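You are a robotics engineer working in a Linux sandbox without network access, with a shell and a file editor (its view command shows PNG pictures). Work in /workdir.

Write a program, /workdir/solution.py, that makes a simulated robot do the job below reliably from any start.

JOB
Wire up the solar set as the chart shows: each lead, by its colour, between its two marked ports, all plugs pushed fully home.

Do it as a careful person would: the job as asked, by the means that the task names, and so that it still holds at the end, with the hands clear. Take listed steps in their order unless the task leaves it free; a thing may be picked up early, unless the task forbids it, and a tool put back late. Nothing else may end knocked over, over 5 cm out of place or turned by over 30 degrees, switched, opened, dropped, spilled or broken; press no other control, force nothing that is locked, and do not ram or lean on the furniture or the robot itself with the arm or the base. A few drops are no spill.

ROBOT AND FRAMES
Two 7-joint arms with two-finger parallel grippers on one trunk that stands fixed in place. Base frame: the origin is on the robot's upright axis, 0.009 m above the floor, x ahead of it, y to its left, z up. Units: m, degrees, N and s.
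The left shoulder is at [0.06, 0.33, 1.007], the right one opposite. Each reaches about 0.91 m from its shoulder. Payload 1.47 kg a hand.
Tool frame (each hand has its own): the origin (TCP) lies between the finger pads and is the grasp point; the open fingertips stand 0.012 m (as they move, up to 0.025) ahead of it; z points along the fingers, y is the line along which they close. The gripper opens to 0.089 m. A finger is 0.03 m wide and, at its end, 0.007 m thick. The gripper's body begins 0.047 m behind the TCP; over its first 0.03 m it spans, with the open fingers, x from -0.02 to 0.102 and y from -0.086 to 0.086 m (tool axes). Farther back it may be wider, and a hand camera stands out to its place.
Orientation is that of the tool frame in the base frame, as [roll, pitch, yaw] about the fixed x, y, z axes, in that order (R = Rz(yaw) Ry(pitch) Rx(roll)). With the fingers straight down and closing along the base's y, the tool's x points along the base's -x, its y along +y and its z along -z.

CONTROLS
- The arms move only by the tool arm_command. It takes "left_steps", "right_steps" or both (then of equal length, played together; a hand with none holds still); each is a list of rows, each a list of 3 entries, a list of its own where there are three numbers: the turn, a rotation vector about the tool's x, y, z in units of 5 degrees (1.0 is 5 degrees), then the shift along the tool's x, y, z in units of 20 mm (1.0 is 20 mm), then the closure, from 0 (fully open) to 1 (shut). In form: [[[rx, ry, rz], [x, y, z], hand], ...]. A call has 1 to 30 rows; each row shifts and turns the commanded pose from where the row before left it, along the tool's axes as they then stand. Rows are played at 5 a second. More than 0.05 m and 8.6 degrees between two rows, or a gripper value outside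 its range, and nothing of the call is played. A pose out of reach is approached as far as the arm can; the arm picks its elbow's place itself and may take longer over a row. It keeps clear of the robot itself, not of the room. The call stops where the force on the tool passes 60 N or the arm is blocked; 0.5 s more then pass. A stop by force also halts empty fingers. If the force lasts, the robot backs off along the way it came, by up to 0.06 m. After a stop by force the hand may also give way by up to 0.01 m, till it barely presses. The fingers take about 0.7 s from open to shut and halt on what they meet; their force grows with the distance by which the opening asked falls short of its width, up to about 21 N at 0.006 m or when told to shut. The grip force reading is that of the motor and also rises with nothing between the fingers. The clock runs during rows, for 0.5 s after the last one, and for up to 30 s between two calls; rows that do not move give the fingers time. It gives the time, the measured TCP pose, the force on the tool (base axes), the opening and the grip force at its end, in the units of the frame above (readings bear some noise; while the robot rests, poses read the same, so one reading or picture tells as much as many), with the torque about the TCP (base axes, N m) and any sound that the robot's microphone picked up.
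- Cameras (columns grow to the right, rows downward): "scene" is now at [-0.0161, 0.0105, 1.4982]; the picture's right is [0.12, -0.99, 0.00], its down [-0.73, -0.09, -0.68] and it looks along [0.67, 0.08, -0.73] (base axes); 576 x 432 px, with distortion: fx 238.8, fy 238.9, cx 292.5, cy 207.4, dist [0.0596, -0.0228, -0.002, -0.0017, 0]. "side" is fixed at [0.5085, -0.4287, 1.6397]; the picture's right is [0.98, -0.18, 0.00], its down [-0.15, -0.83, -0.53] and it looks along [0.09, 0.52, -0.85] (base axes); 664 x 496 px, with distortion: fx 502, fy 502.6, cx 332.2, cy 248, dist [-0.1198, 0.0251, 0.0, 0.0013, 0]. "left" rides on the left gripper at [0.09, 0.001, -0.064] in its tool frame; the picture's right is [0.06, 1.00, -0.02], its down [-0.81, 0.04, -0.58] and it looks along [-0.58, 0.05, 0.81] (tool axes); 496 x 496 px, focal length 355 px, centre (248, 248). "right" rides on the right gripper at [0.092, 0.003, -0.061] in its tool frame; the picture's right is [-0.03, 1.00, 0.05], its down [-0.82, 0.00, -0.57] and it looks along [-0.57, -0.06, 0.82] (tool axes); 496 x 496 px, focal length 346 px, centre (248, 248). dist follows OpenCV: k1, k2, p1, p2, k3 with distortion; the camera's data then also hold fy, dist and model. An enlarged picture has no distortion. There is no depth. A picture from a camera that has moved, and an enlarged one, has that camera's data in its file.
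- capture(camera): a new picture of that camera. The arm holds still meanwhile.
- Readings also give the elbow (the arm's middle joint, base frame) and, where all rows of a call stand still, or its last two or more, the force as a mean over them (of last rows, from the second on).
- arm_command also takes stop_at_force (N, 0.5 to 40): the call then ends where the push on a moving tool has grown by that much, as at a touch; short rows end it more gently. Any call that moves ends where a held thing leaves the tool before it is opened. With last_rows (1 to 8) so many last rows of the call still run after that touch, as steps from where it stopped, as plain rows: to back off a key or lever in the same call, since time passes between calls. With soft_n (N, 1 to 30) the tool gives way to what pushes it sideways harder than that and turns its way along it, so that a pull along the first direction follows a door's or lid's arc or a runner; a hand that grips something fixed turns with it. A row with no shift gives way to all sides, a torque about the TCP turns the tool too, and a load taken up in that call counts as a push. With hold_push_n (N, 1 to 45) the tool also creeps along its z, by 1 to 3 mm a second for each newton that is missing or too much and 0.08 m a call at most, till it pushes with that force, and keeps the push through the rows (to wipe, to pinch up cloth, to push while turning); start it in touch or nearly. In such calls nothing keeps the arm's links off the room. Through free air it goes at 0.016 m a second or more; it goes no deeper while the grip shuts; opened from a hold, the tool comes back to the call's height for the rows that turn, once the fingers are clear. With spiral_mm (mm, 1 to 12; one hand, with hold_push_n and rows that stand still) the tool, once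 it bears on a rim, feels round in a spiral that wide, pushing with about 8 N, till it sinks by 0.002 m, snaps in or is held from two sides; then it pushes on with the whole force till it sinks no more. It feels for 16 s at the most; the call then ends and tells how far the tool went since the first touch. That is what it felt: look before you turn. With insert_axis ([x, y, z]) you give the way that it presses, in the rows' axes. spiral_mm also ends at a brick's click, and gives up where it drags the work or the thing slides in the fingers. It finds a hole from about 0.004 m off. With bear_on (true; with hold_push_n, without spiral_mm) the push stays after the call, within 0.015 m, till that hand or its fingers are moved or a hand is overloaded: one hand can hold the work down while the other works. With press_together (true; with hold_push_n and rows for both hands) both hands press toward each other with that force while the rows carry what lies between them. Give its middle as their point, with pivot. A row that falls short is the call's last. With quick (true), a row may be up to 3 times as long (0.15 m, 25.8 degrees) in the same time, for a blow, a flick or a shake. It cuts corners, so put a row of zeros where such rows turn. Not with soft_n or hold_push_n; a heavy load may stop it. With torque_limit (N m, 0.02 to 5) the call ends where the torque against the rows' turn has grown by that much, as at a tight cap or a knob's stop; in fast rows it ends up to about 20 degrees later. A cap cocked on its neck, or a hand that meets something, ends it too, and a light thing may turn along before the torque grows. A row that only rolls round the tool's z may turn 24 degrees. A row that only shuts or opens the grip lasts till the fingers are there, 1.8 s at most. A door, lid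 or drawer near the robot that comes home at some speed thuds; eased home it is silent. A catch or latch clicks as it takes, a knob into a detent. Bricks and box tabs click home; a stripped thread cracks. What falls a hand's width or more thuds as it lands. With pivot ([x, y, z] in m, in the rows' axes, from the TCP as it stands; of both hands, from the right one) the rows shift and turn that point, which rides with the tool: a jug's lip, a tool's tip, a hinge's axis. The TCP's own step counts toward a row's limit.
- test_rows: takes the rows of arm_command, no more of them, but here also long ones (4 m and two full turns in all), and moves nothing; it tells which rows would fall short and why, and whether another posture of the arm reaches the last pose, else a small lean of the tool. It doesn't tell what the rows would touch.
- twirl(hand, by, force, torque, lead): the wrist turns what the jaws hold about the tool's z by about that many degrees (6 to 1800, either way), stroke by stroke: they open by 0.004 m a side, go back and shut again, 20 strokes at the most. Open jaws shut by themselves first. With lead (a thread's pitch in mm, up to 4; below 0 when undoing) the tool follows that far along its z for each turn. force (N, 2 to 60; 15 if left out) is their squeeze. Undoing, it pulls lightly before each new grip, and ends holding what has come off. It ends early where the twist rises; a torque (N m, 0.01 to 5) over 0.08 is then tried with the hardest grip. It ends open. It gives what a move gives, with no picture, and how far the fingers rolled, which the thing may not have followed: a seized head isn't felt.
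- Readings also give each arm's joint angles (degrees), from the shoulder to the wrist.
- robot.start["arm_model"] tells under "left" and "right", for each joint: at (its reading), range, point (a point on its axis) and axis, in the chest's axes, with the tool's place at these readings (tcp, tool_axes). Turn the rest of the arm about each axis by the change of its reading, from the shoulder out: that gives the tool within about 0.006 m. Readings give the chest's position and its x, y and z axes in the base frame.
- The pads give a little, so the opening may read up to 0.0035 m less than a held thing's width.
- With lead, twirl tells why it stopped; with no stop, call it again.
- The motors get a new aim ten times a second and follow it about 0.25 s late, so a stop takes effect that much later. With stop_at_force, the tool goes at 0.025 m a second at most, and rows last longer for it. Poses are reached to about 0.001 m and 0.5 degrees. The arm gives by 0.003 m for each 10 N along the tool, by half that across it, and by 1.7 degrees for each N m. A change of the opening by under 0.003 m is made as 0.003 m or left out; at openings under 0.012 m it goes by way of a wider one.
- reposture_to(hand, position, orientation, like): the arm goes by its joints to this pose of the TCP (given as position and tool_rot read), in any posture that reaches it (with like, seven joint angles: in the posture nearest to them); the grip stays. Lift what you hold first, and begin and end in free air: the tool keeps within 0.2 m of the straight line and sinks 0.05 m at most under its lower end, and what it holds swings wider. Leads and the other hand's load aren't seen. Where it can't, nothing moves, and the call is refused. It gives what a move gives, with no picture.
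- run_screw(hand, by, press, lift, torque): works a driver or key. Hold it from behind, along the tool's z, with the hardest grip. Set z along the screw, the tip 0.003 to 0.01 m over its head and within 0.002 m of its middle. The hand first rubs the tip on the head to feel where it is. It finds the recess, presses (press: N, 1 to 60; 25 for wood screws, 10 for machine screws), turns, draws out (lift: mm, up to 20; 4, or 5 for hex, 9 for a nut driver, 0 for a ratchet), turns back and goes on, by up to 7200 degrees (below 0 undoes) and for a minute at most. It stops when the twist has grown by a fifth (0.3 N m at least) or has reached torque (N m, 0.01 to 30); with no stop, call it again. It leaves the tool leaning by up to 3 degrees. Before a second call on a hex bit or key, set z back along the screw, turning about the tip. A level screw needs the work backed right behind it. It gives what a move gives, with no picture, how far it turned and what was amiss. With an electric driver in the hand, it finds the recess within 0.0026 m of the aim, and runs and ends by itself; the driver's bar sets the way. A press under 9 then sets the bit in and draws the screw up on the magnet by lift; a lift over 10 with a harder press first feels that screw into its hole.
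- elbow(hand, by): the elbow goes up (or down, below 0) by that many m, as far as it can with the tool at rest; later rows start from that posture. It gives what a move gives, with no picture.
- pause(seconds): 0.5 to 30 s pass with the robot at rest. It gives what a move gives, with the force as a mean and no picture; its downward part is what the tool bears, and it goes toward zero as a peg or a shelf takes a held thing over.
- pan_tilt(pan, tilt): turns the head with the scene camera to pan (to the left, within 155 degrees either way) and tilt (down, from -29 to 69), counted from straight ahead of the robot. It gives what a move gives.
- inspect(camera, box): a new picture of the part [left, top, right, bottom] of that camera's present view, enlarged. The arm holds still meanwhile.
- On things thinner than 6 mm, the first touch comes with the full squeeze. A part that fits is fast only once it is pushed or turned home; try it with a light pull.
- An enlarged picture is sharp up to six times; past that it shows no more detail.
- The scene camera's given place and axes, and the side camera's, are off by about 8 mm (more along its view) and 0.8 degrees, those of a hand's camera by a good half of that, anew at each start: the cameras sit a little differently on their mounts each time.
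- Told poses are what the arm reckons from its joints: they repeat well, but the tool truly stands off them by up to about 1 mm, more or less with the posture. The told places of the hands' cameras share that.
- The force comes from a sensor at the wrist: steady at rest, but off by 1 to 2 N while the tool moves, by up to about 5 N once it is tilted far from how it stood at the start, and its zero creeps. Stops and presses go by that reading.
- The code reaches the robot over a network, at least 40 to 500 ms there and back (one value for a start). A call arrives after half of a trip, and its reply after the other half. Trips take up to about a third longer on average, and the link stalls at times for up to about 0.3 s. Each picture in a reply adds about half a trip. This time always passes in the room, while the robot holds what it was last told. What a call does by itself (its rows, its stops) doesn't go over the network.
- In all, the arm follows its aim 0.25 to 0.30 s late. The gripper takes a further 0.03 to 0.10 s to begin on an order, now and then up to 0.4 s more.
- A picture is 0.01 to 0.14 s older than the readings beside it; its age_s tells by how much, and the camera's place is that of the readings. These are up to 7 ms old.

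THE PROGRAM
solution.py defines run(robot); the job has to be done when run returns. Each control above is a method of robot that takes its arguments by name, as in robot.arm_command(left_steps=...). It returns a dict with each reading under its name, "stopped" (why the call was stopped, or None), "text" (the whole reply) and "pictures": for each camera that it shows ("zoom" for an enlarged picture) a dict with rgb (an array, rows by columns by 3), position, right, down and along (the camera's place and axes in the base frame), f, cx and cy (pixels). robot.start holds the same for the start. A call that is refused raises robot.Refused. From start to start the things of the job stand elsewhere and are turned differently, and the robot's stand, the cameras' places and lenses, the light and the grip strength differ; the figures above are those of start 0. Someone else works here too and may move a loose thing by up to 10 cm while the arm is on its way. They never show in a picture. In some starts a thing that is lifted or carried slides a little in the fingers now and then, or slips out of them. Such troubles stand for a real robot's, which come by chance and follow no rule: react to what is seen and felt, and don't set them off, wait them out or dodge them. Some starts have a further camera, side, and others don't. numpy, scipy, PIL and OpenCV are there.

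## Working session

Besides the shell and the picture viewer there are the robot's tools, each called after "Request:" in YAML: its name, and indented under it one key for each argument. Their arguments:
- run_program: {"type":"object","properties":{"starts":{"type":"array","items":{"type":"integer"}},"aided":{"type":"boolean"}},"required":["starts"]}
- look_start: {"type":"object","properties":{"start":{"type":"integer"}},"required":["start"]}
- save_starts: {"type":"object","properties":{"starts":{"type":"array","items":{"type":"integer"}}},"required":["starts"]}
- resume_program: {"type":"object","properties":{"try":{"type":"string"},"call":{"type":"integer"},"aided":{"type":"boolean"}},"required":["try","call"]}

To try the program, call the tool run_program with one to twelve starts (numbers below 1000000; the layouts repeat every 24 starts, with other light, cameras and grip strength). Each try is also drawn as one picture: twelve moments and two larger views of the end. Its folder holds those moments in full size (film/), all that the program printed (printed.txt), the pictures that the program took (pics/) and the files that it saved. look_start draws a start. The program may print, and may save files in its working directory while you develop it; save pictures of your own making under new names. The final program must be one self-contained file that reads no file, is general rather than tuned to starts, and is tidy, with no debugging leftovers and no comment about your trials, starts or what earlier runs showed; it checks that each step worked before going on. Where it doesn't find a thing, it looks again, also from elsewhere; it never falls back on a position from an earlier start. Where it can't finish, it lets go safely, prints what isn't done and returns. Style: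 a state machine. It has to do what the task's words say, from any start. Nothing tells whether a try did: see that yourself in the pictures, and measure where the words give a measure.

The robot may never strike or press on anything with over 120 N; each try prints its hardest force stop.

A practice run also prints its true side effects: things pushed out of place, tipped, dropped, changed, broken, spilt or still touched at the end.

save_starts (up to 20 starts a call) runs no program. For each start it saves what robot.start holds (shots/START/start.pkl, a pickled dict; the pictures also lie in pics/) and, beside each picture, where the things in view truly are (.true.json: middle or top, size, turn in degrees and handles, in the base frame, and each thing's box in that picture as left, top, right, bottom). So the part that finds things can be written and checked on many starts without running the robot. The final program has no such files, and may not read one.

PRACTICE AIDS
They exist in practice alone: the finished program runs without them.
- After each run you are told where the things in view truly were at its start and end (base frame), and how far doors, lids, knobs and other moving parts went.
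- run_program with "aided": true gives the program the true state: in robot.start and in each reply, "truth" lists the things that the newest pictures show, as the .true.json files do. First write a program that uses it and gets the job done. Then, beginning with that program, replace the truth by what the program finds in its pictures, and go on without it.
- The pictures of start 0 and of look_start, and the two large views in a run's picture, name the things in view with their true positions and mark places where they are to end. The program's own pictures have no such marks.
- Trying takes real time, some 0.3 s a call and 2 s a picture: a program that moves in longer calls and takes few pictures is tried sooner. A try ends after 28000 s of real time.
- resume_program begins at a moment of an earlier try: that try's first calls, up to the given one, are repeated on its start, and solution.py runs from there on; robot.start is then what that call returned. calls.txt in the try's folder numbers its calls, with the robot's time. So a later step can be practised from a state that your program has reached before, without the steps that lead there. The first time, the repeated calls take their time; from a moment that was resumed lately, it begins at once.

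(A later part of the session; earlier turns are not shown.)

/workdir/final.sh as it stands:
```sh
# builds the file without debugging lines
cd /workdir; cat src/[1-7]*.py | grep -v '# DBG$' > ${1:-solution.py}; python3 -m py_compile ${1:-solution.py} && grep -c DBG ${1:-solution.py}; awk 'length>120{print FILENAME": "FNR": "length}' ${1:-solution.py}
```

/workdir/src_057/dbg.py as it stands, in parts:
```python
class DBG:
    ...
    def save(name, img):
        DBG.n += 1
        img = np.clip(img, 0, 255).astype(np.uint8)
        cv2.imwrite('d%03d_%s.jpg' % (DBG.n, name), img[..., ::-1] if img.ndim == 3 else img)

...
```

```bash
cd /workdir && cat src/70_machine.py | sed -n 1,420p
```

```text
# ---------------------------------------------------------------- the state machine

MOST_ATTEMPTS = 20          # for one port, pulling its lead into the open included
MOST_LOOKS = 8              # for leads that the usual view of the table shows no way to take
USUAL_PUSH = 23.0           # N; a plug that takes more has most likely jammed
FIRM_PUSH = 30.0            # N, on a plug that is held by its sides and would slip under more
HARDEST_PUSH = 44.0         # N, with the toes behind its body
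FLUSH = 0.65 * MM           # the most by which a plug that was home may seem to have come out again
# For each new grip on a plug, the tries: mm left of and over the port, and the most N with which to bear on its rim.
AIMS = [[(0, 0, 15), (0, -2, 13), (0, 2, 13), (2, 0, 13), (-2, 0, 13)],
        [(0, 0, 23), (0, -3.5, 15), (0, 3.5, 15)]]
EDGEWISE = 0.85             # of its width, under which a plug is held by its faces
CORNERWISE = 1.1            # and over which it is held by two corners
CAUGHT = 3.5 * MM           # a tip that has got this deep stays in its port
# The leans, in degrees of pitch and roll, for a flat plug that jams in a port's mouth and for any that jams deeper in.
ROLLS = [(0, 9), (0, -9), (0, 0)]
PITCHES = [(8, 0), (13, 0), (0, 0)]


@dataclass(eq=False)
class Errand:
    """The plug that is being dealt with."""
    port: Port
    grip: Grip
    plug: Plug = None
    hold: np.ndarray = None      # where the fingers are to take hold
    dragged: str = ''            # for a drag: the colour of the lead that is to be moved
    drag: tuple = None           # and the shift and turn that it is to get
    haul: list = None            # for a lead that hangs from the table: the hand's way along it
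    shoulder: np.ndarray = None  # of a held plug: the middle of its body's front, in tool axes
    skew: float = 0.0            # and by how many degrees it sits turned between the fingers
    socket: np.ndarray = None    # where the held plug is to meet its port
    missed: bool = False         # its tip has met the rim
    snapped: bool = False        # it has been heard to snap home
    gap: float = 0.0             # between the body of a plug in its port and the device's face
    presses: int = 0             # that the plug has got from behind

    @property
    def arm(self):
        return self.grip.arm

    @property
    def askew(self):
        return abs(self.skew) > 4 or abs(self.shoulder[1]) > 4 * MM


class Wiring:
    """Each state is a method that does one step, checks it and returns the next state."""

    def __init__(self, robot):
        self.bench = Bench(robot)
        self.errand = None
        self.view = None
        self.loose = {}          # for each colour, its plugs that lie on the table
        self.cords = {}          # and, once it is plugged in, its lead from there on
        self.failures = []       # errands that went wrong
        self.crowded = set()     # ports whose plugs have had no room for the fingers since a lead was last moved
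        self.sought = set()      # ports whose plugs have been looked for since the last view of the table
        self.to_check = []       # ports whose plugs are to be looked at next
        self.checked = set()     # ports that have been looked at since a lead was last moved
        self.further_looks = 0
        self.dice = np.random.default_rng(0)

    def run(self):
        state = self.find_ports
        while state:
            DBG.log('>>', state.__name__, self.errand and (str(self.errand.port), self.errand.arm.name) if state.__name__ in ('take_plug', 'drag_lead', 'haul_lead') else '')  # DBG
            try:
                state = state()
            except (Setback, ValueError, LookupError, self.bench.robot.Refused) as setback:
                DBG.log('SETBACK', setback, '' if isinstance(setback, Setback) else 'BUG ' + __import__('traceback').format_exc())  # DBG
                state = self.state_after(setback) if state != self.finish else None

    def state_after(self, setback):
        """A failed errand is wound up; a view of the table that makes no sense is taken anew."""
        if self.errand:
            return self.recover
        self.further_looks += 1
        if self.view and self.further_looks < MOST_LOOKS:
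            return self.survey
        print(f'Giving up: {setback}.')
        return self.finish

    # ------------------------------------------------------------ looking and choosing

    def find_ports(self):
        self.bench.find_ports()
        return self.read_chart

    def read_chart(self):
        self.bench.read_chart()
        return self.measure_row

    def measure_row(self):
        """Measures the outermost ports from close by, which also lines up the head's camera."""
        bench = self.bench
        by_place = sorted(bench.ports, key=lambda port: bench.left_of(port.point))
        for end in (by_place[:4], by_place[:-5:-1]):
            for port in end:
                pose = socket_pose(bench, port)
                with contextlib.suppress(Setback):
                    bench.measure(max(bench.arms, key=lambda arm: arm.kinematics.comfort(*pose)), port)
                    break
                DBG.log('SETBACK measure_row', port)  # DBG
        if not any(port.as_seen_by for port in bench.ports):
            raise Setback('no port could be measured')
        return self.survey

    def survey(self):
        self.errand = None
        DBG.snapshot(self)  # DBG
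        return self.take_stock(self.bench.survey())

    def look_again(self):
        """Looks from a hand for a lead that the head has found no way to take."""
        bench = self.bench
        ports = [port for port in bench.ports if not port.filled]
        rounds, which = divmod(self.further_looks, len(ports))
        self.further_looks += 1
        left = np.clip(bench.left_of(ports[which].point) + (0, 0.15, -0.15)[rounds % 3], -0.3, 0.3)
        with contextlib.suppress(Setback):
            return self.take_stock(bench.survey_by_hand(left))
        return self.survey

    def take_stock(self, view):
        """Finds the leads in a view of the table; a loose plug too many casts doubt on those that are plugged in."""
        self.view = view
        self.sought = set()
        for colour in COLOURS:
            plugs = view.plugs(colour)
            filled = [port for port in self.bench.ports if port.colour == colour and port.filled]
            self.loose[colour] = plugs[:2 - len(filled)]
            if sum(plug.score > 0.85 for plug in plugs) + len(filled) > 2:
                self.to_check += [port for port in filled if port not in self.checked.union(self.to_check)]
            if filled:
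                self.cords[colour] = view.hanging_cord(colour, [port.point for port in filled], self.loose[colour])
        DBG.survey(self)  # DBG
        return self.next_check if self.to_check else self.choose

    def open_ports(self, colour):
        return [port for port in self.bench.ports if port.colour == colour and not port.filled]

    def partner(self, port):
        return next(other for other in self.bench.ports if other.colour == port.colour and other is not port)

    def lead_ends(self, colour):
        """For each open port of a lead: the port, its plug, and the lead from that end on."""
        ports, plugs = self.open_ports(colour), self.loose[colour]
        if len(ports) < 2:
            cords = [self.cords[colour][::-1]] * len(ports)
        else:
            tips = [plug.point(BODY_LENGTH / 2) for plug in plugs]
            sure = all(plug.score > 0.75 for plug in plugs)
            cords = [self.view.cord(colour, *tips)] if sure else [self.view.cord(colour, tip) for tip in tips]
            cords = (cords + [cords[0][::-1]])[:2]
        ends = [(plug, cord) if plug else self.unseen_end(colour, cord)
                for plug, cord in itertools.zip_longest(plugs, cords) if plug or len(cord) > 4]
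        if colour == 'black' and len(plugs) == 2:
            ports.sort(key=lambda port: PLUG_SIZES[port.kind][0])
            ends.sort(key=lambda end: end[0].width)
        else:
            ports.sort(key=lambda port: self.bench.left_of(port.point))
            ends.sort(key=lambda end: self.bench.left_of(end[0].middle))
        return [(port, *end) for port, end in zip(ports, ends)]

    def unseen_end(self, colour, cord):
        """The likely plug at the beginning of a cord, and the cord with what may hang over the table's edge."""
        if self.bench.table_margin(cord[0]) < 0.015:
            cord = np.vstack([cord[0] + np.outer(np.arange(12, 0, -1) * CORD_STEP, unit(cord[0] - cord[4])), cord])
        return end_plug(colour, cord[::4]), cord

    def choose(self):
        """Saves a lead from sliding off the table, or frees a cornered plug, or else picks the easiest to plug in."""
        bench, errands, guesses = self.bench, [], {}
        for colour in COLOURS:
            ends = self.lead_ends(colour)
            in_peril = len(self.open_ports(colour)) == 2 and any(on_brink(bench, plug, cord) for _, plug, cord in ends)
            for port, plug, cord in (end for end in ends if end[0].attempts < MOST_ATTEMPTS):
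                errands += self.edge_errands(port, plug, cord, in_peril) + self.hauling_errands(port, plug, cord)
                direct = self.plug_errands(port, plug, cord, in_peril)
                errands += direct or self.clearing_errands(port, plug)
                if not direct or self.linking_cost(port, plug):
                    errands += self.drag_errands(port, plug, cord)
                if plug.score < 0.75 and port not in self.sought and bench.table_margin(plug.middle) > 0.015:
                    guesses[port] = plug
        DBG.log('choose', [(e.port.colour, e.port.label, e.arm.name[0], 'H' if e.haul else 'T' if not e.dragged else 'P' if e.plug else e.dragged[:3], round(float(e.grip.cost), 1)) for e in errands])  # DBG
        if errands:
            self.errand = min(errands, key=lambda errand: errand.grip.cost + 0.4 * errand.port.attempts)
            if self.errand.dragged and self.errand.port in guesses:
                self.errand.plug = guesses[self.errand.port]
                return self.seek_plug
            self.errand.port.attempts += 1
            self.checked.clear()
            return self.haul_lead if self.errand.haul else self.drag_lead if self.errand.dragged else self.measure_port
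        hopeful = any(not port.filled and port.attempts < MOST_ATTEMPTS for port in bench.ports)
        if hopeful and self.further_looks < MOST_LOOKS:
            return self.look_again
        self.to_check = sorted((port for port in bench.ports if port.filled and port not in self.checked),
                               key=lambda port: (port.plugged_by.side, bench.left_of(port.point)))
        return self.next_check if self.to_check else self.finish

    def seek_plug(self):
        """Looks from close by at a plug that the head has not made out well, before its lead is moved."""
        errand, colour = self.errand, self.errand.port.colour
        self.sought.add(errand.port)
        with contextlib.suppress(Setback):
            plug = self.look_at_plug(tool_axes(self.bench.heading, 35))[1]
            self.loose[colour] = [plug] + [other for other in self.loose[colour] if other is not errand.plug
                                           and level_distance(other.middle, plug.middle) > 0.012]
        DBG.log('sought', errand.port, len(self.loose[errand.port.colour]))  # DBG
        self.errand = None
        return self.choose

    def plug_errands(self, port, plug, cord, in_peril):
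        """Ways to take a plug straight to its port; once that is done, its lead can no longer fall."""
        errands = []
        if not plug.score and self.bench.table_margin(plug.middle) < 0.015:
            return []
        for arm in self.bench.arms:
            failures = self.failures_at(port, arm, plug.middle)
            grip = failures < 2 and port not in self.crowded and plug_grip(self.bench, self.view, arm, plug, port)
            if grip:
                doubts = 2 * (failures + port.missed_by.count(arm)) + (not self.bench.sightings[arm])
                grip.cost += (-20 if in_peril else self.order_cost(port)) + self.aftermath(port, plug, cord) + doubts
                grip.cost += self.linking_cost(port, plug)
                errands.append(Errand(port, grip, plug, plug.middle))
        return errands

    def failures_at(self, port, arm, place, dragged=''):
        return sum((errand.port, errand.arm, errand.dragged) == (port, arm, dragged)
                   and level_distance(errand.hold, place) < 0.02 for errand in self.failures)

    def spans(self, port, point):
        """Whether a point lies in the stretch of the row between the two ends of a port's lead."""
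        low, high = sorted(self.bench.left_of(end.point) for end in (port, self.partner(port)))
        return low < self.bench.left_of(point) < high

    def inner_colours(self, port):
        return {other.colour for other in self.bench.ports if not other.filled and self.spans(port, other.point)}

    def order_cost(self, port):
        """Higher for a lead that will hang around others which are not yet done."""
        return 6 * len(self.inner_colours(port))

    def linking_cost(self, port, plug):
        """High for a short lead's plug that would be carried over another short lead, which draws both tight."""
        short = level_distance(port.point, self.partner(port).point) < SHORT_SPAN
        return max(30 - 3 * port.attempts, 0) * (short and self.view.parted(plug.middle, port.point))

    def aftermath(self, port, plug, cord):
        """Higher for a move that shoves slack across the table, buries the other end, covers or rings other plugs."""
        bench, outward, partner = self.bench, -ahead(self.bench.heading), self.partner(port)
        far_end, cost = partner.point, -2.0       # a lead that is fast at one end only may spring off the table
        if not partner.filled and len(cord) > 30:
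            links = cord[:14:-4]
            drawn = trailed(links, at_height(port.point + outward * 0.075 - links[-1], 0))
            before, after = (resting_cost(bench, self.view, end_plug(port.colour, line), partner)
                             for line in (links, drawn))
            slack = level_distance(plug.middle, cord[-1]) - level_distance(port.point + outward * 0.07, cord[-1])
            far_end, cost = drawn[0], 20 * max(slack - 0.05, 0) + 0.5 * np.clip(after - before, 0, 5)
        bow = 0.17 if partner.filled else 0.11
        corners = [port.point, port.point + outward * bow, far_end + outward * bow * partner.filled, far_end]
        t = np.linspace(0, 1, 40)[:, None]
        curve = np.hstack([(1 - t) ** 3, 3 * t * (1 - t) ** 2, 3 * t ** 2 * (1 - t), t ** 3]) @ corners
        ringed = [other for other in self.other_plugs(port.colour, *self.inner_colours(port))
                  if partner.filled and self.spans(port, other.middle) and bench.out_of(other.middle) < 0.14]
        return cost + 3.5 * hindrance(curve, self.other_plugs(port.colour)) + 5 * bool(ringed)

    def other_plugs(self, *colours):
        return [plug for colour in COLOURS if colour not in colours for plug in self.loose[colour]]

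    def chance(self, port):
        """A random cost that grows with the attempts, so that what has not helped is not done over and over."""
        return self.dice.random() * 0.2 * port.attempts

    def drag_errands(self, port, plug, cord):
        """Ways to take hold of a lead near a plug that cannot be taken where it lies, and to move it."""
        bench, partner, chance = self.bench, self.partner(port), functools.partial(self.chance, port)
        holds = [(cord[:i + 1], heading_of(cord[i - 2] - cord[i + 2]), CORD_WIDTH)
                 for i in range(9 if plug.score else 3, len(cord) - 8, 2) if cord[i, 2] < bench.table + 0.015]
        if len(cord) > 8:
            body = plug.point(np.array([BODY_LENGTH / 2, -2 * MM]))
            holds.insert(0, (body, plug.heading, PLUG_SIZES[port.kind][0]))
        grips = []
        for tail, heading, thickness in holds:
            if len(tail) > 44 and len(grips) > 2:
                break
            grip = drag_grip(bench, self.view, bench.arms, port.colour, tail[-1], heading, thickness)
            if grip:
                grip.cost += 1.2 + len(tail) / 12 + chance()
                grip.cost += 2 * self.failures_at(port, grip.arm, tail[-1], port.colour)
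                grips.append((grip, tail))
        cornered = bench.table_margin(plug.middle) < 0 or plug.score and not any(
            plug_grip(bench, self.view, arm, plug, port) for arm in bench.arms)
        errands = []
        for grip, tail in sorted(grips, key=lambda option: option[0].cost)[:3]:
            cost, *drag = best_drag(bench, self.view, port, tail, cord[len(tail) + 1:],
                                    partner.point if partner.filled else None, self.other_plugs(port.colour), chance)
            if cornered and port.attempts < 5 and grip.crowd < CROWDED:
                grip.cost = (grip.cost + cost) / 5 - 3
            else:
                grip.cost += cost + self.order_cost(port)
            if cost < np.inf:
                errands.append(Errand(port, grip, plug if len(tail) == 2 else None, tail[-1], port.colour, drag))
        return errands

    def clearing_errands(self, port, plug):
        """Ways to move other leads off a plug."""
        bench, chance, errands = self.bench, functools.partial(self.chance, port), []
        for colour in other_colours(port.colour):
            line = self.cords[colour] if len(self.open_ports(colour)) < 2 else self.view.cord(colour)
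            if len(line) < 20 or hindrance(line, [plug]) < 1:
                continue
            options = [(cord_grip(bench, self.view, colour, line, i), i) for i in range(10, len(line) - 10, 2)
                       if level_distance(line[i], plug.middle) < 0.07]
            for grip, i in sorted((option for option in options if option[0]), key=lambda option: option[0].cost)[:5]:
                cost, *drag = best_clearing(bench, line, i, plug, self.other_plugs(colour, port.colour), chance)
                grip.cost += 5 + cost + 2 * self.failures_at(port, grip.arm, line[i], colour) + self.order_cost(port)
                if cost < np.inf:
                    errands.append(Errand(port, grip, None, line[i], colour, drag))
        return errands

    def edge_errands(self, port, plug, cord, in_peril):
        """Ways to draw a loose lead in from the table's front edge, over which it would slide at the next nudge."""
        bench, errands = self.bench, []
        margins, half = bench.front_margin(cord), len(cord) // 2 + 1
        if self.partner(port).filled or len(cord) < 30 or margins[:half].min() > BRINK or port.attempts > 5:
            return []
        urgency = 8 if in_peril else 4 if np.sum(margins < BRINK) * CORD_STEP > 0.08 else 1 - self.order_cost(port)
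        shift = ahead(bench.heading) * (0.045 if bench.table_margin(plug.middle) > -0.02 else 0.1)
        for i in (i for i in range(10, half) if 0.01 < margins[i] < 0.02):
            grip = cord_grip(bench, self.view, port.colour, cord, i)
            if grip:
                grip.cost += (2 * hindrance(cord[i - 10:i + 10] + shift, self.other_plugs(port.colour))
                              + 4 * self.failures_at(port, grip.arm, cord[i], port.colour) - urgency)
                errands.append(Errand(port, grip, None, cord[i], port.colour, (shift, 0.0)))
        return errands

    def hauling_errands(self, port, plug, cord):
        """Ways to fetch the loose end of a lead that hangs down from the table."""
        bench, partner, errands = self.bench, self.partner(port), []
        if not partner.filled or plug.score or bench.table_margin(plug.middle) > 0:
            return []
        hanging = (level_distance(port.point, partner.point) + SPARE_LENGTH
                   - CORD_STEP * np.sum(bench.table_margin(cord) > 0))
        for arm in bench.arms:
            cost, way = hauling_way(bench, self.view, arm, port, partner.point, cord)
            if len(way) > 4:
                cost += self.failures_at(port, arm, way[0][0], port.colour) + self.chance(port) - 18 * hanging
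                errands.append(Errand(port, Grip(arm, *way[0], 0.05, cost), None, way[0][0], port.colour, haul=way))
        return errands

    # ------------------------------------------------------------ handling a lead

    def lower_onto(self, grip, onward, highest):
        """Brings the open fingers down until they touch, `highest` over the table at most; gives that height."""
        bench, arm, way = self.bench, grip.arm, [(grip.position, grip.axes)] + onward
        if not bench.fly(arm, grip.position + UP * 0.05, grip.axes, grip.opening, way):
            raise Setback(f'the {arm.name} arm cannot follow the way')
        if arm.move(grip.position + UP * 0.016, stop_at_force=5):
            arm.settle(arm.aim, 0.7 * MM)
            arm.move(arm.aim - UP * 0.022, stride=1.2 * MM, stop_at_force=3)
        touch = (arm.position + arm.axes @ HEEL)[2]
        DBG.log('touch', (touch - self.bench.table) * 1000, touch, arm.force, bool(arm.stopped))  # DBG
        if not arm.stopped or touch - bench.table > highest:
            raise Setback('the fingers did not come down on the table')
        rise = max(bench.table + CORD_WIDTH - touch, 0.5 * MM) + MM if grip.raised else 0.0
        arm.move(at_height(arm.aim, arm.position[2] + HEEL_GAP + rise))
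        return touch

    def drag_lead(self):
        """Takes hold of a lead and moves it, so that a plug comes to lie in the open."""
        bench, errand, arm, colour = self.bench, self.errand, self.errand.arm, self.errand.dragged
        bench.see_to_camera(arm)
        hold = errand.hold
        axes = tool_axes(heading_of(errand.grip.axes[:, 0]), 35)
        if errand.plug:
            view, plug = self.look_at_plug(axes)
            holds = [(plug.point(along * MM), plug.heading, max(plug.width, 0.011)) for along in (-4, 4, 10)]
        else:
            view = bench.look_down(arm, colour, hold, axes)
            cord = view.cord(colour)
            doubt = 0.035 if self.failures_at(errand.port, arm, hold, colour) else 0.014     # it may be in the air
            holds = [(cord[i], heading_of(cord[i - 2] - cord[i + 2]), CORD_WIDTH) for i in range(2, len(cord) - 2)
                     if level_distance(cord[i], hold) < doubt]
            DBG.near(self, view, [])  # DBG
        grips = [(drag_grip(bench, view, [arm], colour, *hold), *hold) for hold in holds]
        grips = [option for option in grips if option[0]]
        if not grips:
            raise Setback(f'the {colour} lead cannot be taken where it was seen')
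        grip, point, heading, _ = min(grips, key=lambda option: option[0].cost + 10 * level_distance(option[1], hold))
        errand.grip = grip
        shift, turn = errand.drag
        skew = wrap(2 * (heading_of(grip.axes[:, 0]) - heading)) / 2
        for share in (1, 0.5, 0):       # of the turn, as far as the arm reaches
            swing = Rotation.from_euler('z', share * np.clip(turn - skew, -55, 55), degrees=True).as_matrix()
            goal = point + shift + swing @ (grip.position - point) + UP * (3 * MM + CORD_WIDTH * grip.raised)
            axes = swing @ grip.axes
            if arm.kinematics.comfort(goal, axes) > 5 * MM:
                break
        while bench.clearance(goal, axes, grip.opening) < 8 * MM:
            goal -= ahead(bench.heading) * 5 * MM
        lift = UP * 0.014
        way = [(grip.position + lift, grip.axes), ((grip.position + goal) / 2 + lift, grip.axes), (goal + lift, axes)]
        DBG.log('drag', colour, bool(errand.plug), grip.raised, bench.in_row_measures(point), bench.in_row_measures(point + shift), 'turn %.0f skew %.0f tilt %.0f crowd %.0f' % (turn, skew, np.degrees(np.arccos(-grip.axes[2, 2])), grip.crowd))  # DBG
        self.lower_onto(grip, way, 9 * MM)
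        arm.set_opening(0)
        DBG.log('drag width', arm.width, arm.force)  # DBG
        if arm.width < 0.8 * MM:
            raise Setback(f'the fingers missed the {colour} lead')
        arm.move(arm.aim + UP * 3 * MM)
        if not arm.follow(way, stop_at_force=7):
            self.slacken(arm)
            raise Setback(f'the {colour} lead did not come along')
        near_plug = any(level_distance(plug.middle, point) < 0.07 for plug in self.loose[colour])
        if abs(turn) > 30 and near_plug and errand.port.attempts > 1 and self.partner(errand.port).filled:
            self.overbend(arm, np.sign(turn))
        arm.move(goal, axes, stop_at_force=3)
```

```bash
cd /workdir && cat src/70_machine.py | sed -n 420,520p; grep -n "def clearance" -A32 src/50_bench.py; grep -n "def follow" -A40 src/20_robot.py
```

```text
        arm.move(goal, axes, stop_at_force=3)
        return self.leave_lead

    def overbend(self, arm, side):
        """Turns a held plug well past the way it is to lie, and back, so that its cord keeps some of the bend."""
        bench, pivot, poses = self.bench, arm.aim + arm.aim_axes @ HEEL, [(arm.aim, arm.aim_axes)]
        for angle in range(15, 91, 15):
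            swing = Rotation.from_euler('z', side * angle, degrees=True).as_matrix()
            pose = pivot + swing @ (arm.aim - pivot), swing @ arm.aim_axes
            if not (bench.clearance(*pose, 0.02) > 0.01 and bench.wrist_passes(arm, [pose])
                    and arm.can_follow(poses + [pose])):
                break
            poses.append(pose)
        DBG.log('overbend', len(poses) * 15 - 15)  # DBG
        arm.follow(poses, stop_at_force=7)
        arm.move(*poses[0], stop_at_force=10)

    def haul_lead(self):
        """Stands the open fingers astride a cord and moves them along the table, so that its hanging end comes up."""
        errand, arm = self.errand, self.errand.arm
        self.lower_onto(errand.grip, errand.haul, 3 * MM)
        lift = UP * (arm.aim[2] - errand.grip.position[2] + 0.7 * MM)
        if not arm.follow([(position + lift, axes) for position, axes in errand.haul], 0.02, stop_at_force=6):
            self.slacken(arm)
            raise Setback(f'the {errand.port.colour} lead did not come along')
        return self.leave_lead

    def leave_lead(self):
        errand = self.errand
        self.let_go(errand.arm, errand.grip.opening)
        self.crowded.clear()
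        self.failures = [failure for failure in self.failures if failure.dragged or failure.port is not errand.port]
        self.failures.append(errand)    # should the lead spring back to this place, another way is better
        return self.survey

    def look_at_plug(self, axes):
        """A close view of the errand's plug, and the plug as it lies now."""
        arm, plug = self.errand.arm, self.errand.plug
        aside = tool_axes(heading_of(plug.middle - arm.kinematics.shoulder), 15)
        for pose in ((axes, 0.23), (aside, 0.32)):
            view = self.bench.look_down(arm, plug.colour, plug.middle, *pose)
            near = [found for found in view.plugs(plug.colour) if level_distance(found.middle, plug.middle) < 0.03]
            DBG.near(self, view, near)  # DBG
            if near:
                return view, near[0]
        raise Setback(f'the {plug.colour} plug is no longer where it was seen')

    def let_go(self, arm, opening):
        """Opens the fingers, wider once they are over the cords, and draws them up, yielding to a cord that clings."""
        bench = self.bench
        arm.set_opening(opening)
        start, axes = arm.aim, arm.aim_axes
        for attempt in range(8):
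            low = start + (UP - axes[:, 2] * (3 if attempt else 1)) * 0.015
            if bench.clearance(low, axes, opening) < min(bench.clearance(start, axes, opening), 3 * MM):
                low = start + UP * 0.025
            high = at_height(low - ahead(bench.heading) * 0.01 * (not attempt), max(low[2], bench.table + 0.14))
            if arm.move(low, axes, stop_at_force=8 + 2 * attempt):
                if not attempt and bench.clearance(low, axes, 0.06) > 5 * MM:
                    arm.set_opening(0.06)
                if arm.move(high, stop_at_force=8 + 2 * attempt):
                    return
            self.slacken(arm)
            arm.set_opening(0.02 if arm.width > 0.03 else 0.035)
            start = at_height(arm.aim, start[2])

    def slacken(self, arm):
        """Goes a little way with the pull of a taut cord, or else toward the devices, where the cords are fast."""
        goal = arm.aim + unit(at_height(arm.force, 0) + 2 * ahead(self.bench.heading)) * 0.025
        if self.bench.clearance(goal, arm.aim_axes, 0.035) > 5 * MM:
            arm.move(goal, stop_at_force=15)

    # ------------------------------------------------------------ plugging in

    def measure_port(self):
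        arm, port, partner = self.errand.arm, self.errand.port, self.partner(self.errand.port)
        if port.missed_by.count(arm) > 1:
            self.bench.sightings[arm].clear()
        self.bench.measure(arm, port)
        if partner.kind != port.kind and not partner.filled:    # the plug may turn out to be the one for that port
            with contextlib.suppress(Setback):
                self.bench.measure(arm, partner)
        return self.take_plug

    def carrying_way(self, grip, port):
        """From a grip up, out from the devices and over the other plugs to a stand before the port."""
        stand = socket_pose(self.bench, port, 0.04, 0.02)
        start = grip.position - ahead(heading_of(grip.axes[:, 0])) * DRAW_BACK * grip.crossed
        lifted = at_height(start, stand[0][2])
        clear = lifted - ahead(self.bench.heading) * max(0.085 - self.bench.out_of(lifted), 0)
        return [(start + UP * HEEL_GAP, grip.axes), (lifted, grip.axes), (clear, grip.axes), stand]

    def take_plug(self):
        bench, errand, arm = self.bench, self.errand, self.errand.arm
        view, plug = self.look_at_plug(errand.grip.axes)
        errand.plug = plug
        grip = plug_grip(bench, view, arm, plug, errand.port)
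        if not grip or grip.crowd > CROWDED:
            DBG.log('crowd', grip and grip.crowd)  # DBG
            if grip:
                self.crowded.add(errand.port)
70:    def clearance(self, position, axes, opening):
71-        return self.gap_to_devices(position + hand_outline(opening) @ axes.T)
72-
73-    def wrist_passes(self, arm, poses):
74-        DBG.wrist(self.gap_to_devices(np.array([arm.wrist_at(*pose) for pose in poses])), arm)  # DBG
75-        wrists = np.array([arm.wrist_at(*pose) for pose in poses])
76-        return min(self.gap_to_devices(wrists), wrists[:, 2].min() - self.table - 0.02) > 0.045
77-
78-    def front_margin(self, points):
79-        return self.table_edges[2] - self.out_of(points)
80-
81-    def table_margin(self, points):
82-        """How far points lie inside the table's edges."""
83-        right, left, _ = self.table_edges
84-        lefts = self.left_of(points)
85-        return np.minimum(np.minimum(lefts - right, left - lefts), self.front_margin(points))
86-
87-    def top_view(self, views, middle, width, depth, step, sought=None):
88-        sheet = Sheet(middle, -leftward(self.heading), -ahead(self.heading), width, depth, step)
89-        eye, blind = views[0].origin, np.zeros(sheet.shape, np.uint8)
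90-        for low, high in self.obstacles[self.obstacles[:, 1, 2] > middle[2] - self.table + 0.02]:
91-            high[2] = min(high[2], eye[2] - self.table - 0.02)
92-            corners = np.array([self.spot(*corner) for corner in itertools.product(*zip(low, high + MM))])
93-            shadow = eye + (corners - eye) * (middle[2] - eye[2]) / (corners[:, 2:] - eye[2])
94-            cv2.fillConvexPoly(blind, cv2.convexHull(np.int32(sheet.cell(shadow))), 1)
95-        return TopView(sheet, views, (blind == 0) & (self.table_margin(sheet.points) > 0), sought)
96-
97-    def survey(self):
98-        """The whole table in front of the devices, as the head sees it with the arms out of the way."""
99-        for arm in self.arms:
100-            self.park(arm)
101-        self.head.capture()
102-        views = [self.head.enlarge_about(self.spot(left, 0.1), 0.17) for left in (0.39, 0.13, -0.13, -0.39)]
207:    def follow(self, poses, stride=0.04, twist=8.0, **options):
208-        """Moves through the poses; tells whether it got to the end without a stop."""
209-        self.parked = False
210-        rows, ends = self.rows(poses, stride, twist)
211-        for first in range(0, len(rows), 30):
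212-            way = [(self.aim, self.aim_axes)] + ends[first:first + 30]
213-            self.take(self.robot.arm_command(**{self.name + '_steps': rows[first:first + 30]}, **options))
214-            if self.stopped and (options.get('stop_at_force', 99) > 3.5 or 'limit' in self.stopped): DBG.log('STOP', options, self.position, self.force, self.stopped[:70])  # DBG
215-            if 'the measured one' in (self.stopped or '') or (
216-                    self.fell_short and np.linalg.norm(way[-1][0] - self.position) > 3 * MM):
217-                self.aim, self.aim_axes = self.position, self.axes
218-                return False
219-            if self.stopped:
220-                self.aim, self.aim_axes = self.nearest_on(way)
221-                return False
222-            self.aim, self.aim_axes = way[-1]
223-        return True
224-
225-    def nearest_on(self, way):
226-        """Where a stop has left the commanded pose: on the way, as far along as the tool got."""
227-        best = (4 * MM, self.position, self.axes)
228-        for (start, start_axes), (end, end_axes) in zip(way, way[1:]):
229-            turn = turn_between(start_axes, end_axes)
230-            line = np.append(end - start, turn * MM)
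231-            here = np.append(self.position - start, turn_between(start_axes, self.axes) * MM)
232-            share = np.clip(here @ line / max(line @ line, 1e-12), 0, 1)
233-            miss = np.linalg.norm(here - share * line)
234-            if miss < best[0]:
235-                best = (miss, start + share * (end - start),
236-                        start_axes @ Rotation.from_rotvec(turn * share, degrees=True).as_matrix())
237-        return best[1:]
238-
239-    def move(self, position, axes=None, **options):
240-        return self.follow([(position, self.aim_axes if axes is None else axes)], **options)
241-
242-    def settle(self, position, tolerance=0.4 * MM):
243-        """Trims away what the last move has left between the tool and a position close by."""
244-        for _ in range(3):
245-            error = position - self.position
246-            if not tolerance < np.linalg.norm(error) < 0.01:
247-                break
```

```bash
cd /workdir && awk '{print}' runs/058_start138/calls.txt | awk '$0 ~ /11[01][0-9]\./ || $0 ~ / 11[01][0-9] /' | cut -c1-260 | head -30; ls runs/058_start138 | sed -n 40,70p
```

```text
723 1101.4 s arm_command
724 1102.5 s arm_command
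725 1103.8 s arm_command
726 1104.8 s arm_command
727 1109.3 s arm_command
728 1109.6 s test_rows
729 1110.0 s test_rows
730 1110.3 s test_rows
731 1110.6 s test_rows
732 1111.0 s test_rows
733 1111.3 s test_rows
734 1113.9 s arm_command
735 1115.6 s arm_command
736 1117.1 s arm_command
737 1118.3 s arm_command
d039_survey.jpg
d040_near.jpg
d041_survey.jpg
d042_near.jpg
d043_near.jpg
d044_survey.jpg
d045_near.jpg
d046_survey.jpg
d047_near.jpg
d048_survey.jpg
d049_near.jpg
d050_near.jpg
d051_survey.jpg
d052_near.jpg
d053_near.jpg
d054_survey.jpg
d055_near.jpg
d056_near.jpg
d057_near.jpg
d058_survey.jpg
d059_near.jpg
d060_near.jpg
d061_survey.jpg
d062_near.jpg
d063_near.jpg
d064_survey.jpg
d065_near.jpg
d066_near.jpg
d067_near.jpg
d068_near.jpg
d069_near.jpg
```

```bash
cd /workdir && python3 - <<'E'
from PIL import Image
d='runs/058_start138/'
ims=[Image.open(d+n) for n in ('d046_survey.jpg','d047_near.jpg','d048_survey.jpg')]
print([i.size for i in ims])
W=1400
ims=[i.resize((min(W,i.width),int(i.height*min(W,i.width)/i.width))) for i in ims]
m=Image.new('RGB',(W,sum(i.height for i in ims)))
y=0
for i in ims: m.paste(i,(0,y)); y+=i.height
m.save('/tmp/m.png')
E
```

```text
[(1101, 281), (343, 343), (1101, 281)]
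```

View /tmp/m.png

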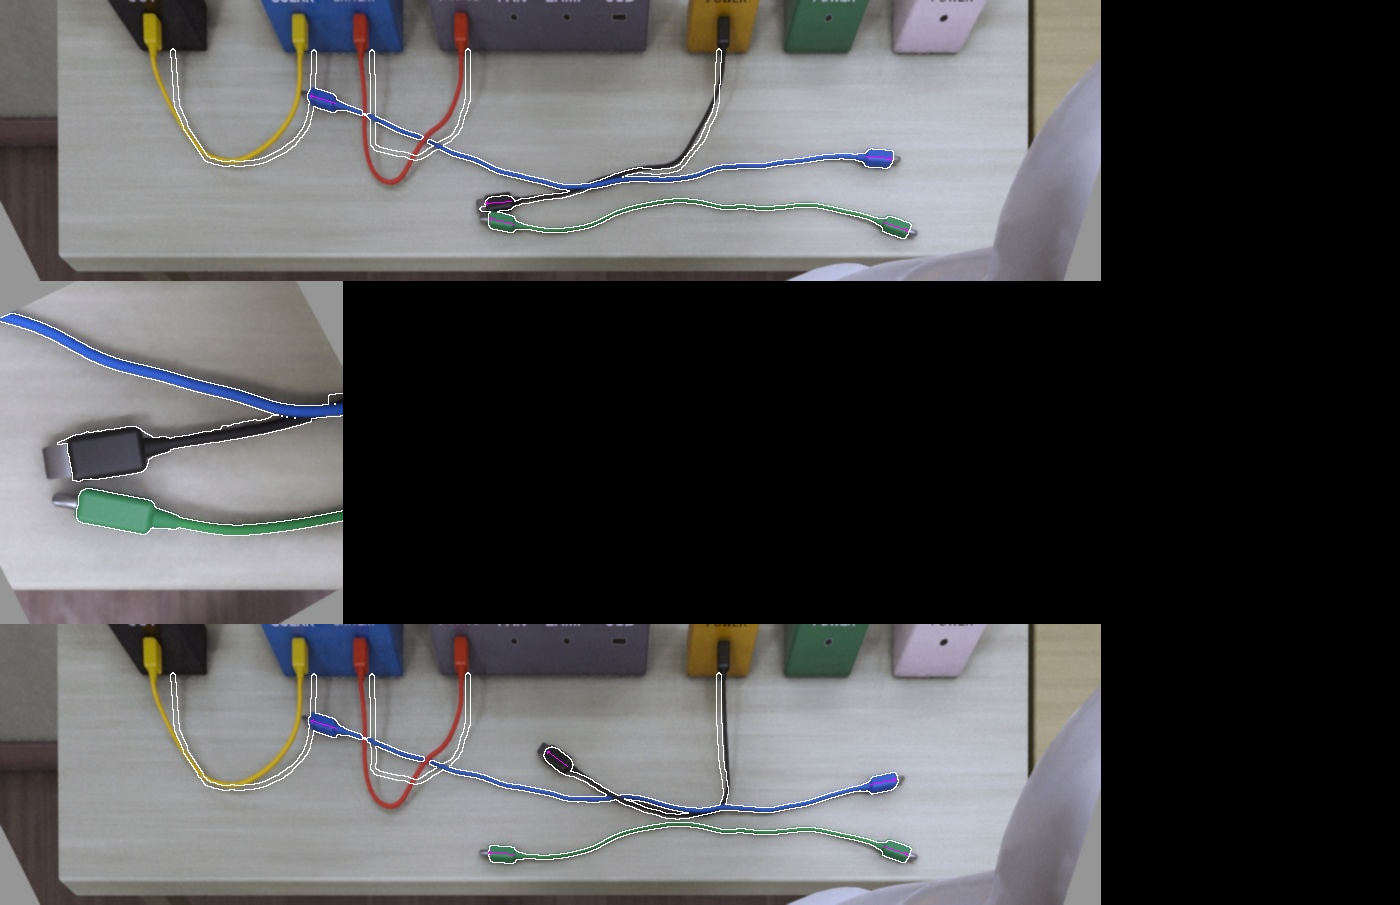

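```bash
cd /workdir && for f in $(grep -l "passed its limit" runs/0[3-5]*/log.txt); do echo "== $f"; grep -B4 "MSG.*passed its limit" $f | sed -e 's/(the readings are from after the stop); the commanded pose is now the measured one//' | cut -c1-200; done
```

```text
== runs/035_start64/log.txt
[1467] STOP {'stop_at_force': 9} [ 0.5167 -0.2361  0.8079] [ 8.1 -2.6 -1.2] stopped in row 1 (right hand): the force on the tool changed by as muc
[1469] STOP {'stop_at_force': 9} [ 0.518  -0.2411  0.8072] [ 8.  -0.6 -0.7] stopped in row 1 (right hand): the force on the tool changed by as muc
[1470] >> next_check 
[1470] >> survey 
[1474] MSG right ['stopped in row 9 (right hand): the force on the tool passed its limit at 78 N '] [ 0.5352 -0.243   0.8859] [ 15.8  -0.2 -12.3] 0.026
[1474] STOP {} [ 0.5352 -0.243   0.8859] [ 15.8  -0.2 -12.3] stopped in row 9 (right hand): the force on the tool passed its limit 
[1476] MSG right ['stopped (right hand): the force on the tool passed its limit at 86 N '] [ 0.5556 -0.2479  0.9272] [-0.3  1.  -1.7] 0.0223
== runs/037_start69/log.txt
[665] choose [('red', 'BATTERY', 'l', 'red', 4.9), ('red', 'BATTERY', 'l', 'red', 5.0), ('red', 'BATTERY', 'l', 'P', 4.0), ('red', 'BATTERY', 'l', 'blu', 8.7), ('red', 'BATTERY', 'l', 'blu', 9.0), ('r
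[665] >> drag_lead ('CHARGE CONTROLLER BATTERY', 'left')
[673] drag red True True [0.2814 0.1601 0.006 ] [0.2814 0.1369 0.006 ] turn 0 skew 0 tilt 0 crowd 142
[681] touch 3.3581 0.7456 [ 0.  -0.6  0.6] True
[683] MSG left ['stopped in row 1 (left hand): the force on the tool passed its limit at 60 N '] [0.5638 0.2887 0.7721] [ 1.1 -0.7  0.6] 0.0132
== runs/046_start105/log.txt
[890] >> drag_lead ('HOUSE BATTERY CHARGE', 'left')
[898] drag red True True [-0.0158  0.1491  0.006 ] [0.0742 0.1332 0.006 ] turn 0 skew 0 tilt 0 crowd 182
[910] touch 1.8706 0.7386 [0.1 0.2 1.8] True
[912] drag width 0.012 [ 0.6 -0.2  0.4]
[916] MSG left ['stopped in row 4 (left hand): the force on the tool passed its limit at 60 N '] [0.5844 0.0951 0.7781] [ 0.6  0.8 -2.4] 0.0128
== runs/046_start93/log.txt
[689] >> check_plug 
[699] gap CHARGE CONTROLLER BATTERY True 144.0 5.478 False
[699] >> press_plug 
[709] boot 0.0112 [-0.1  0.3 -0.3]
[723] MSG left ['stopped in row 2 (left hand): the force on the tool passed its limit at 60 N '] [0.6889 0.1805 0.7991] [-2.5  0.5  0.2] 0.0112
== runs/058_start138/log.txt
[1090] drag black False False [0.0285 0.1479 0.006 ] [-0.0315  0.0924  0.006 ] turn -35 skew 0 tilt 40 crowd 0
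[1101] touch 0.2117 0.7481 [0.1 0.4 0.5] True
[1104] drag width 0.0052 [0.3 0.7 0.2]
[1109] overbend 90
[1114] MSG right ['stopped in row 2 (right hand): the force on the tool passed its limit at 74 N '] [ 0.404  -0.4424  0.7777] [-0.1  1.   2.3] 0.0032
```

```bash
cd /workdir && grep -h -A2 "overbend" runs/04[3-9]*/log.txt runs/05*/log.txt | grep -v -e '^--' | cut -c1-150 | head -80; grep -h "drag width" runs/04[3-9]*/log.txt runs/05*/log.txt | awk '{print int($4*2000)/2}' | sort -n | uniq -c
```

```text
[975] overbend 90
[978] STOP {'stop_at_force': 7} [ 0.6538 -0.102   0.7814] [ 4.4  0.1 -0.2] stopped in row 9 (right hand): the force on the tool changed by as muc
[982] >> leave_lead 
[1002] overbend 90
[1009] >> leave_lead 
[1015] >> survey 
[1374] overbend 45
[1379] >> leave_lead 
[1385] >> survey 
[949] overbend 75
[953] STOP {'stop_at_force': 7} [ 0.6717 -0.074   0.7805] [ 3.2 -0.5 -0.2] stopped in row 11 (right hand): the force on the tool changed by as mu
[957] >> leave_lead 
[1257] overbend 90
[1266] >> leave_lead 
[1272] >> survey 
[1301] overbend 90
[1310] >> leave_lead 
[1316] >> survey 
[1229] overbend 90
[1238] >> leave_lead 
[1245] >> survey 
[495] overbend 90
[501] STOP {'stop_at_force': 7} [ 0.612  -0.2109  0.798 ] [2.8 1.1 0.4] stopped in row 13 (right hand): the force on the tool changed by as mu
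[505] >> leave_lead 
[1076] overbend 90
[1086] >> leave_lead 
[1094] >> survey 
[773] overbend 90
[782] >> leave_lead 
[789] >> survey 
[594] overbend 90
[604] >> leave_lead 
[612] >> survey 
[906] overbend 90
[915] >> leave_lead 
[923] >> survey 
[1120] overbend 90
[1128] >> leave_lead 
[1136] >> survey 
[1109] overbend 90
[1114] MSG right ['stopped in row 2 (right hand): the force on the tool passed its limit at 74 N (the readings are from after the stop); the commanded
[1114] STOP {'stop_at_force': 7} [ 0.404  -0.4424  0.7777] [-0.1  1.   2.3] stopped in row 2 (right hand): the force on the tool passed its limit 
      6 0
     27 2
    182 2.5
     69 3
      1 3.5
      1 4
      1 4.5
      2 5
      1 5.5
      1 11
      1 11.5
     32 12
     38 12.5
     16 13
      1 13.5
      1 14
      4 15.5
     13 16
      7 16.5
      1 17
      1 17.5
      2 18
      1 19
```

View /workdir/runs/058_start135/film.png

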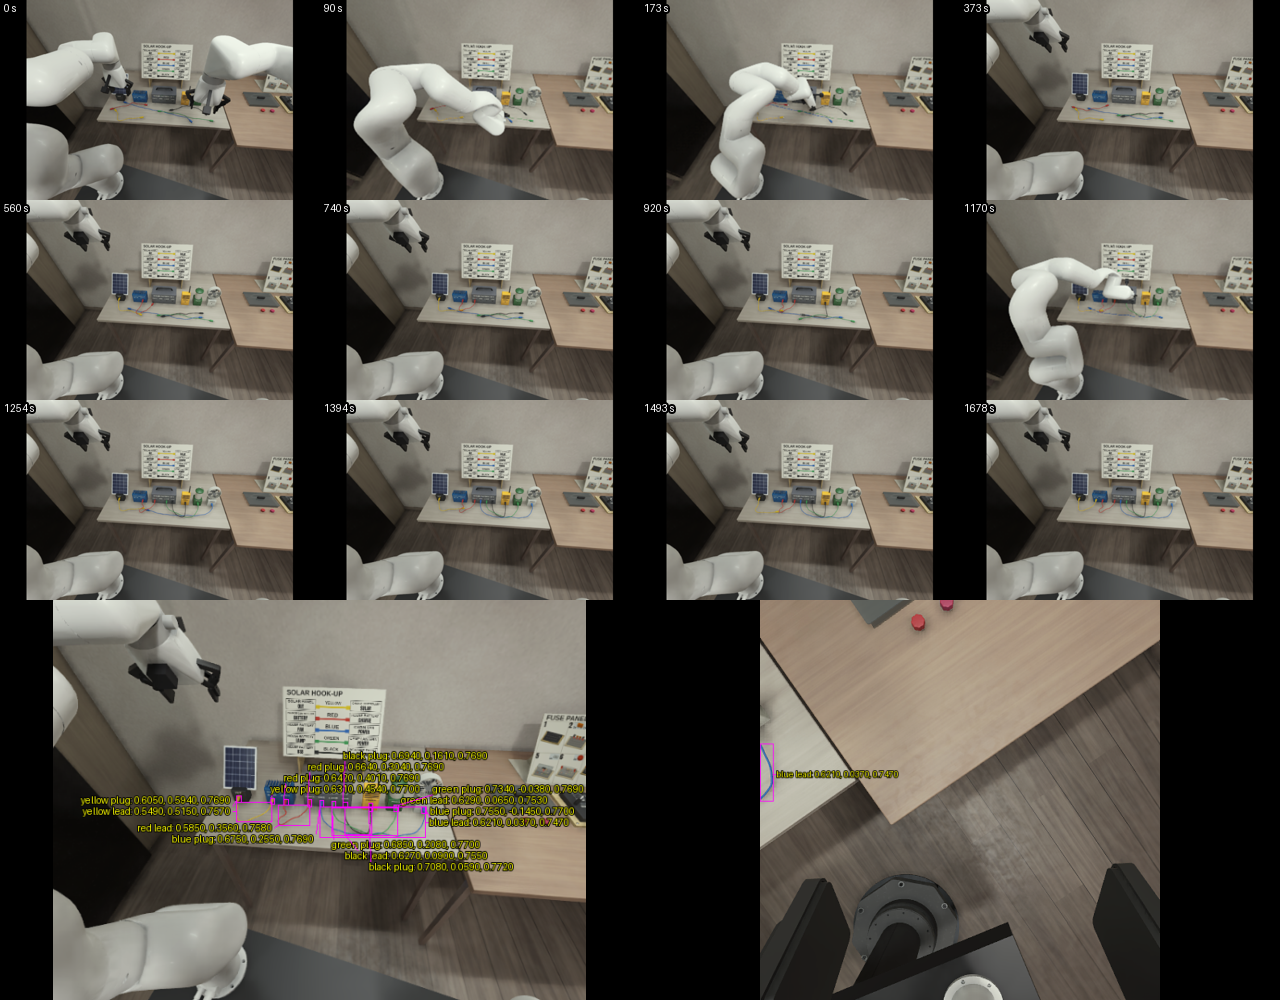

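```bash
cd /workdir && ls runs/058_start135/film; ls exp; grep -h -i "chart" runs/058_start135/log.txt | head -5 | cut -c1-400
```

```text
00_0s.png
01_90s.png
02_173s.png
03_373s.png
04_560s.png
05_740s.png
06_920s.png
07_1170s.png
08_1254s.png
09_1394s.png
10_1493s.png
11_1678s.png
base.py
cal.py
calfit.py
calset.pkl
calset.py
choice.py
col.py
dark.py
ds.py
e1.py
e2.py
edges.py
entry.py
finals.py
first.py
hand.py
held.py
held2.py
jfit.py
jfit2.py
jfit3.py
kin.py
lay.py
loops.py
moved.py
n2.py
n3.py
n4.py
nv.py
peek.py
peril.py
plan.py
portset.pkl
portset.py
porttest.pkl
porttest.py
porttest2.py
re2.py
replay.py
scan.py
scan2.py
scan3.py
see.py
snaps.py
surv.py
tl.py
tries.py
tv.py
unused.py
widths.py
[8] >> read_chart 
[8] chart [0 1 2 3 4 9 5 8 6 7] [0 1 2 3 4] [1.69 1.56 1.63 1.54 1.58 1.59 1.59 1.64 1.58 1.5 ] [1.48 0.63 0.72 0.42 0.64 0.7  0.45 0.73 0.56 0.67] [0.78 0.84 0.91 0.87 0.78] [0.17 0.06 0.11 0.25 0.23]
```

```bash
cd /workdir && sh final.sh; python3 exp/unused.py solution.py 2>&1 | tail; wc -l solution.py; md5sum solution.py; cp solution.py /workdir/final_058.py; grep -n -E "open\(|imread|pickle|np\.load|import " solution.py
```

```text
0
undefined []
2491 solution.py
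353d5730c9ec521a84bf0637d0610364  solution.py
5:import contextlib
6:import functools
7:import itertools
8:import re
9:from dataclasses import dataclass, field
11:import cv2
12:import numpy as np
13:from PIL import Image, ImageDraw, ImageFont
14:from scipy import ndimage
15:from scipy.optimize import least_squares, linear_sum_assignment
16:from scipy.signal import fftconvolve
17:from scipy.sparse import csgraph
18:from scipy.spatial.transform import Rotation
```

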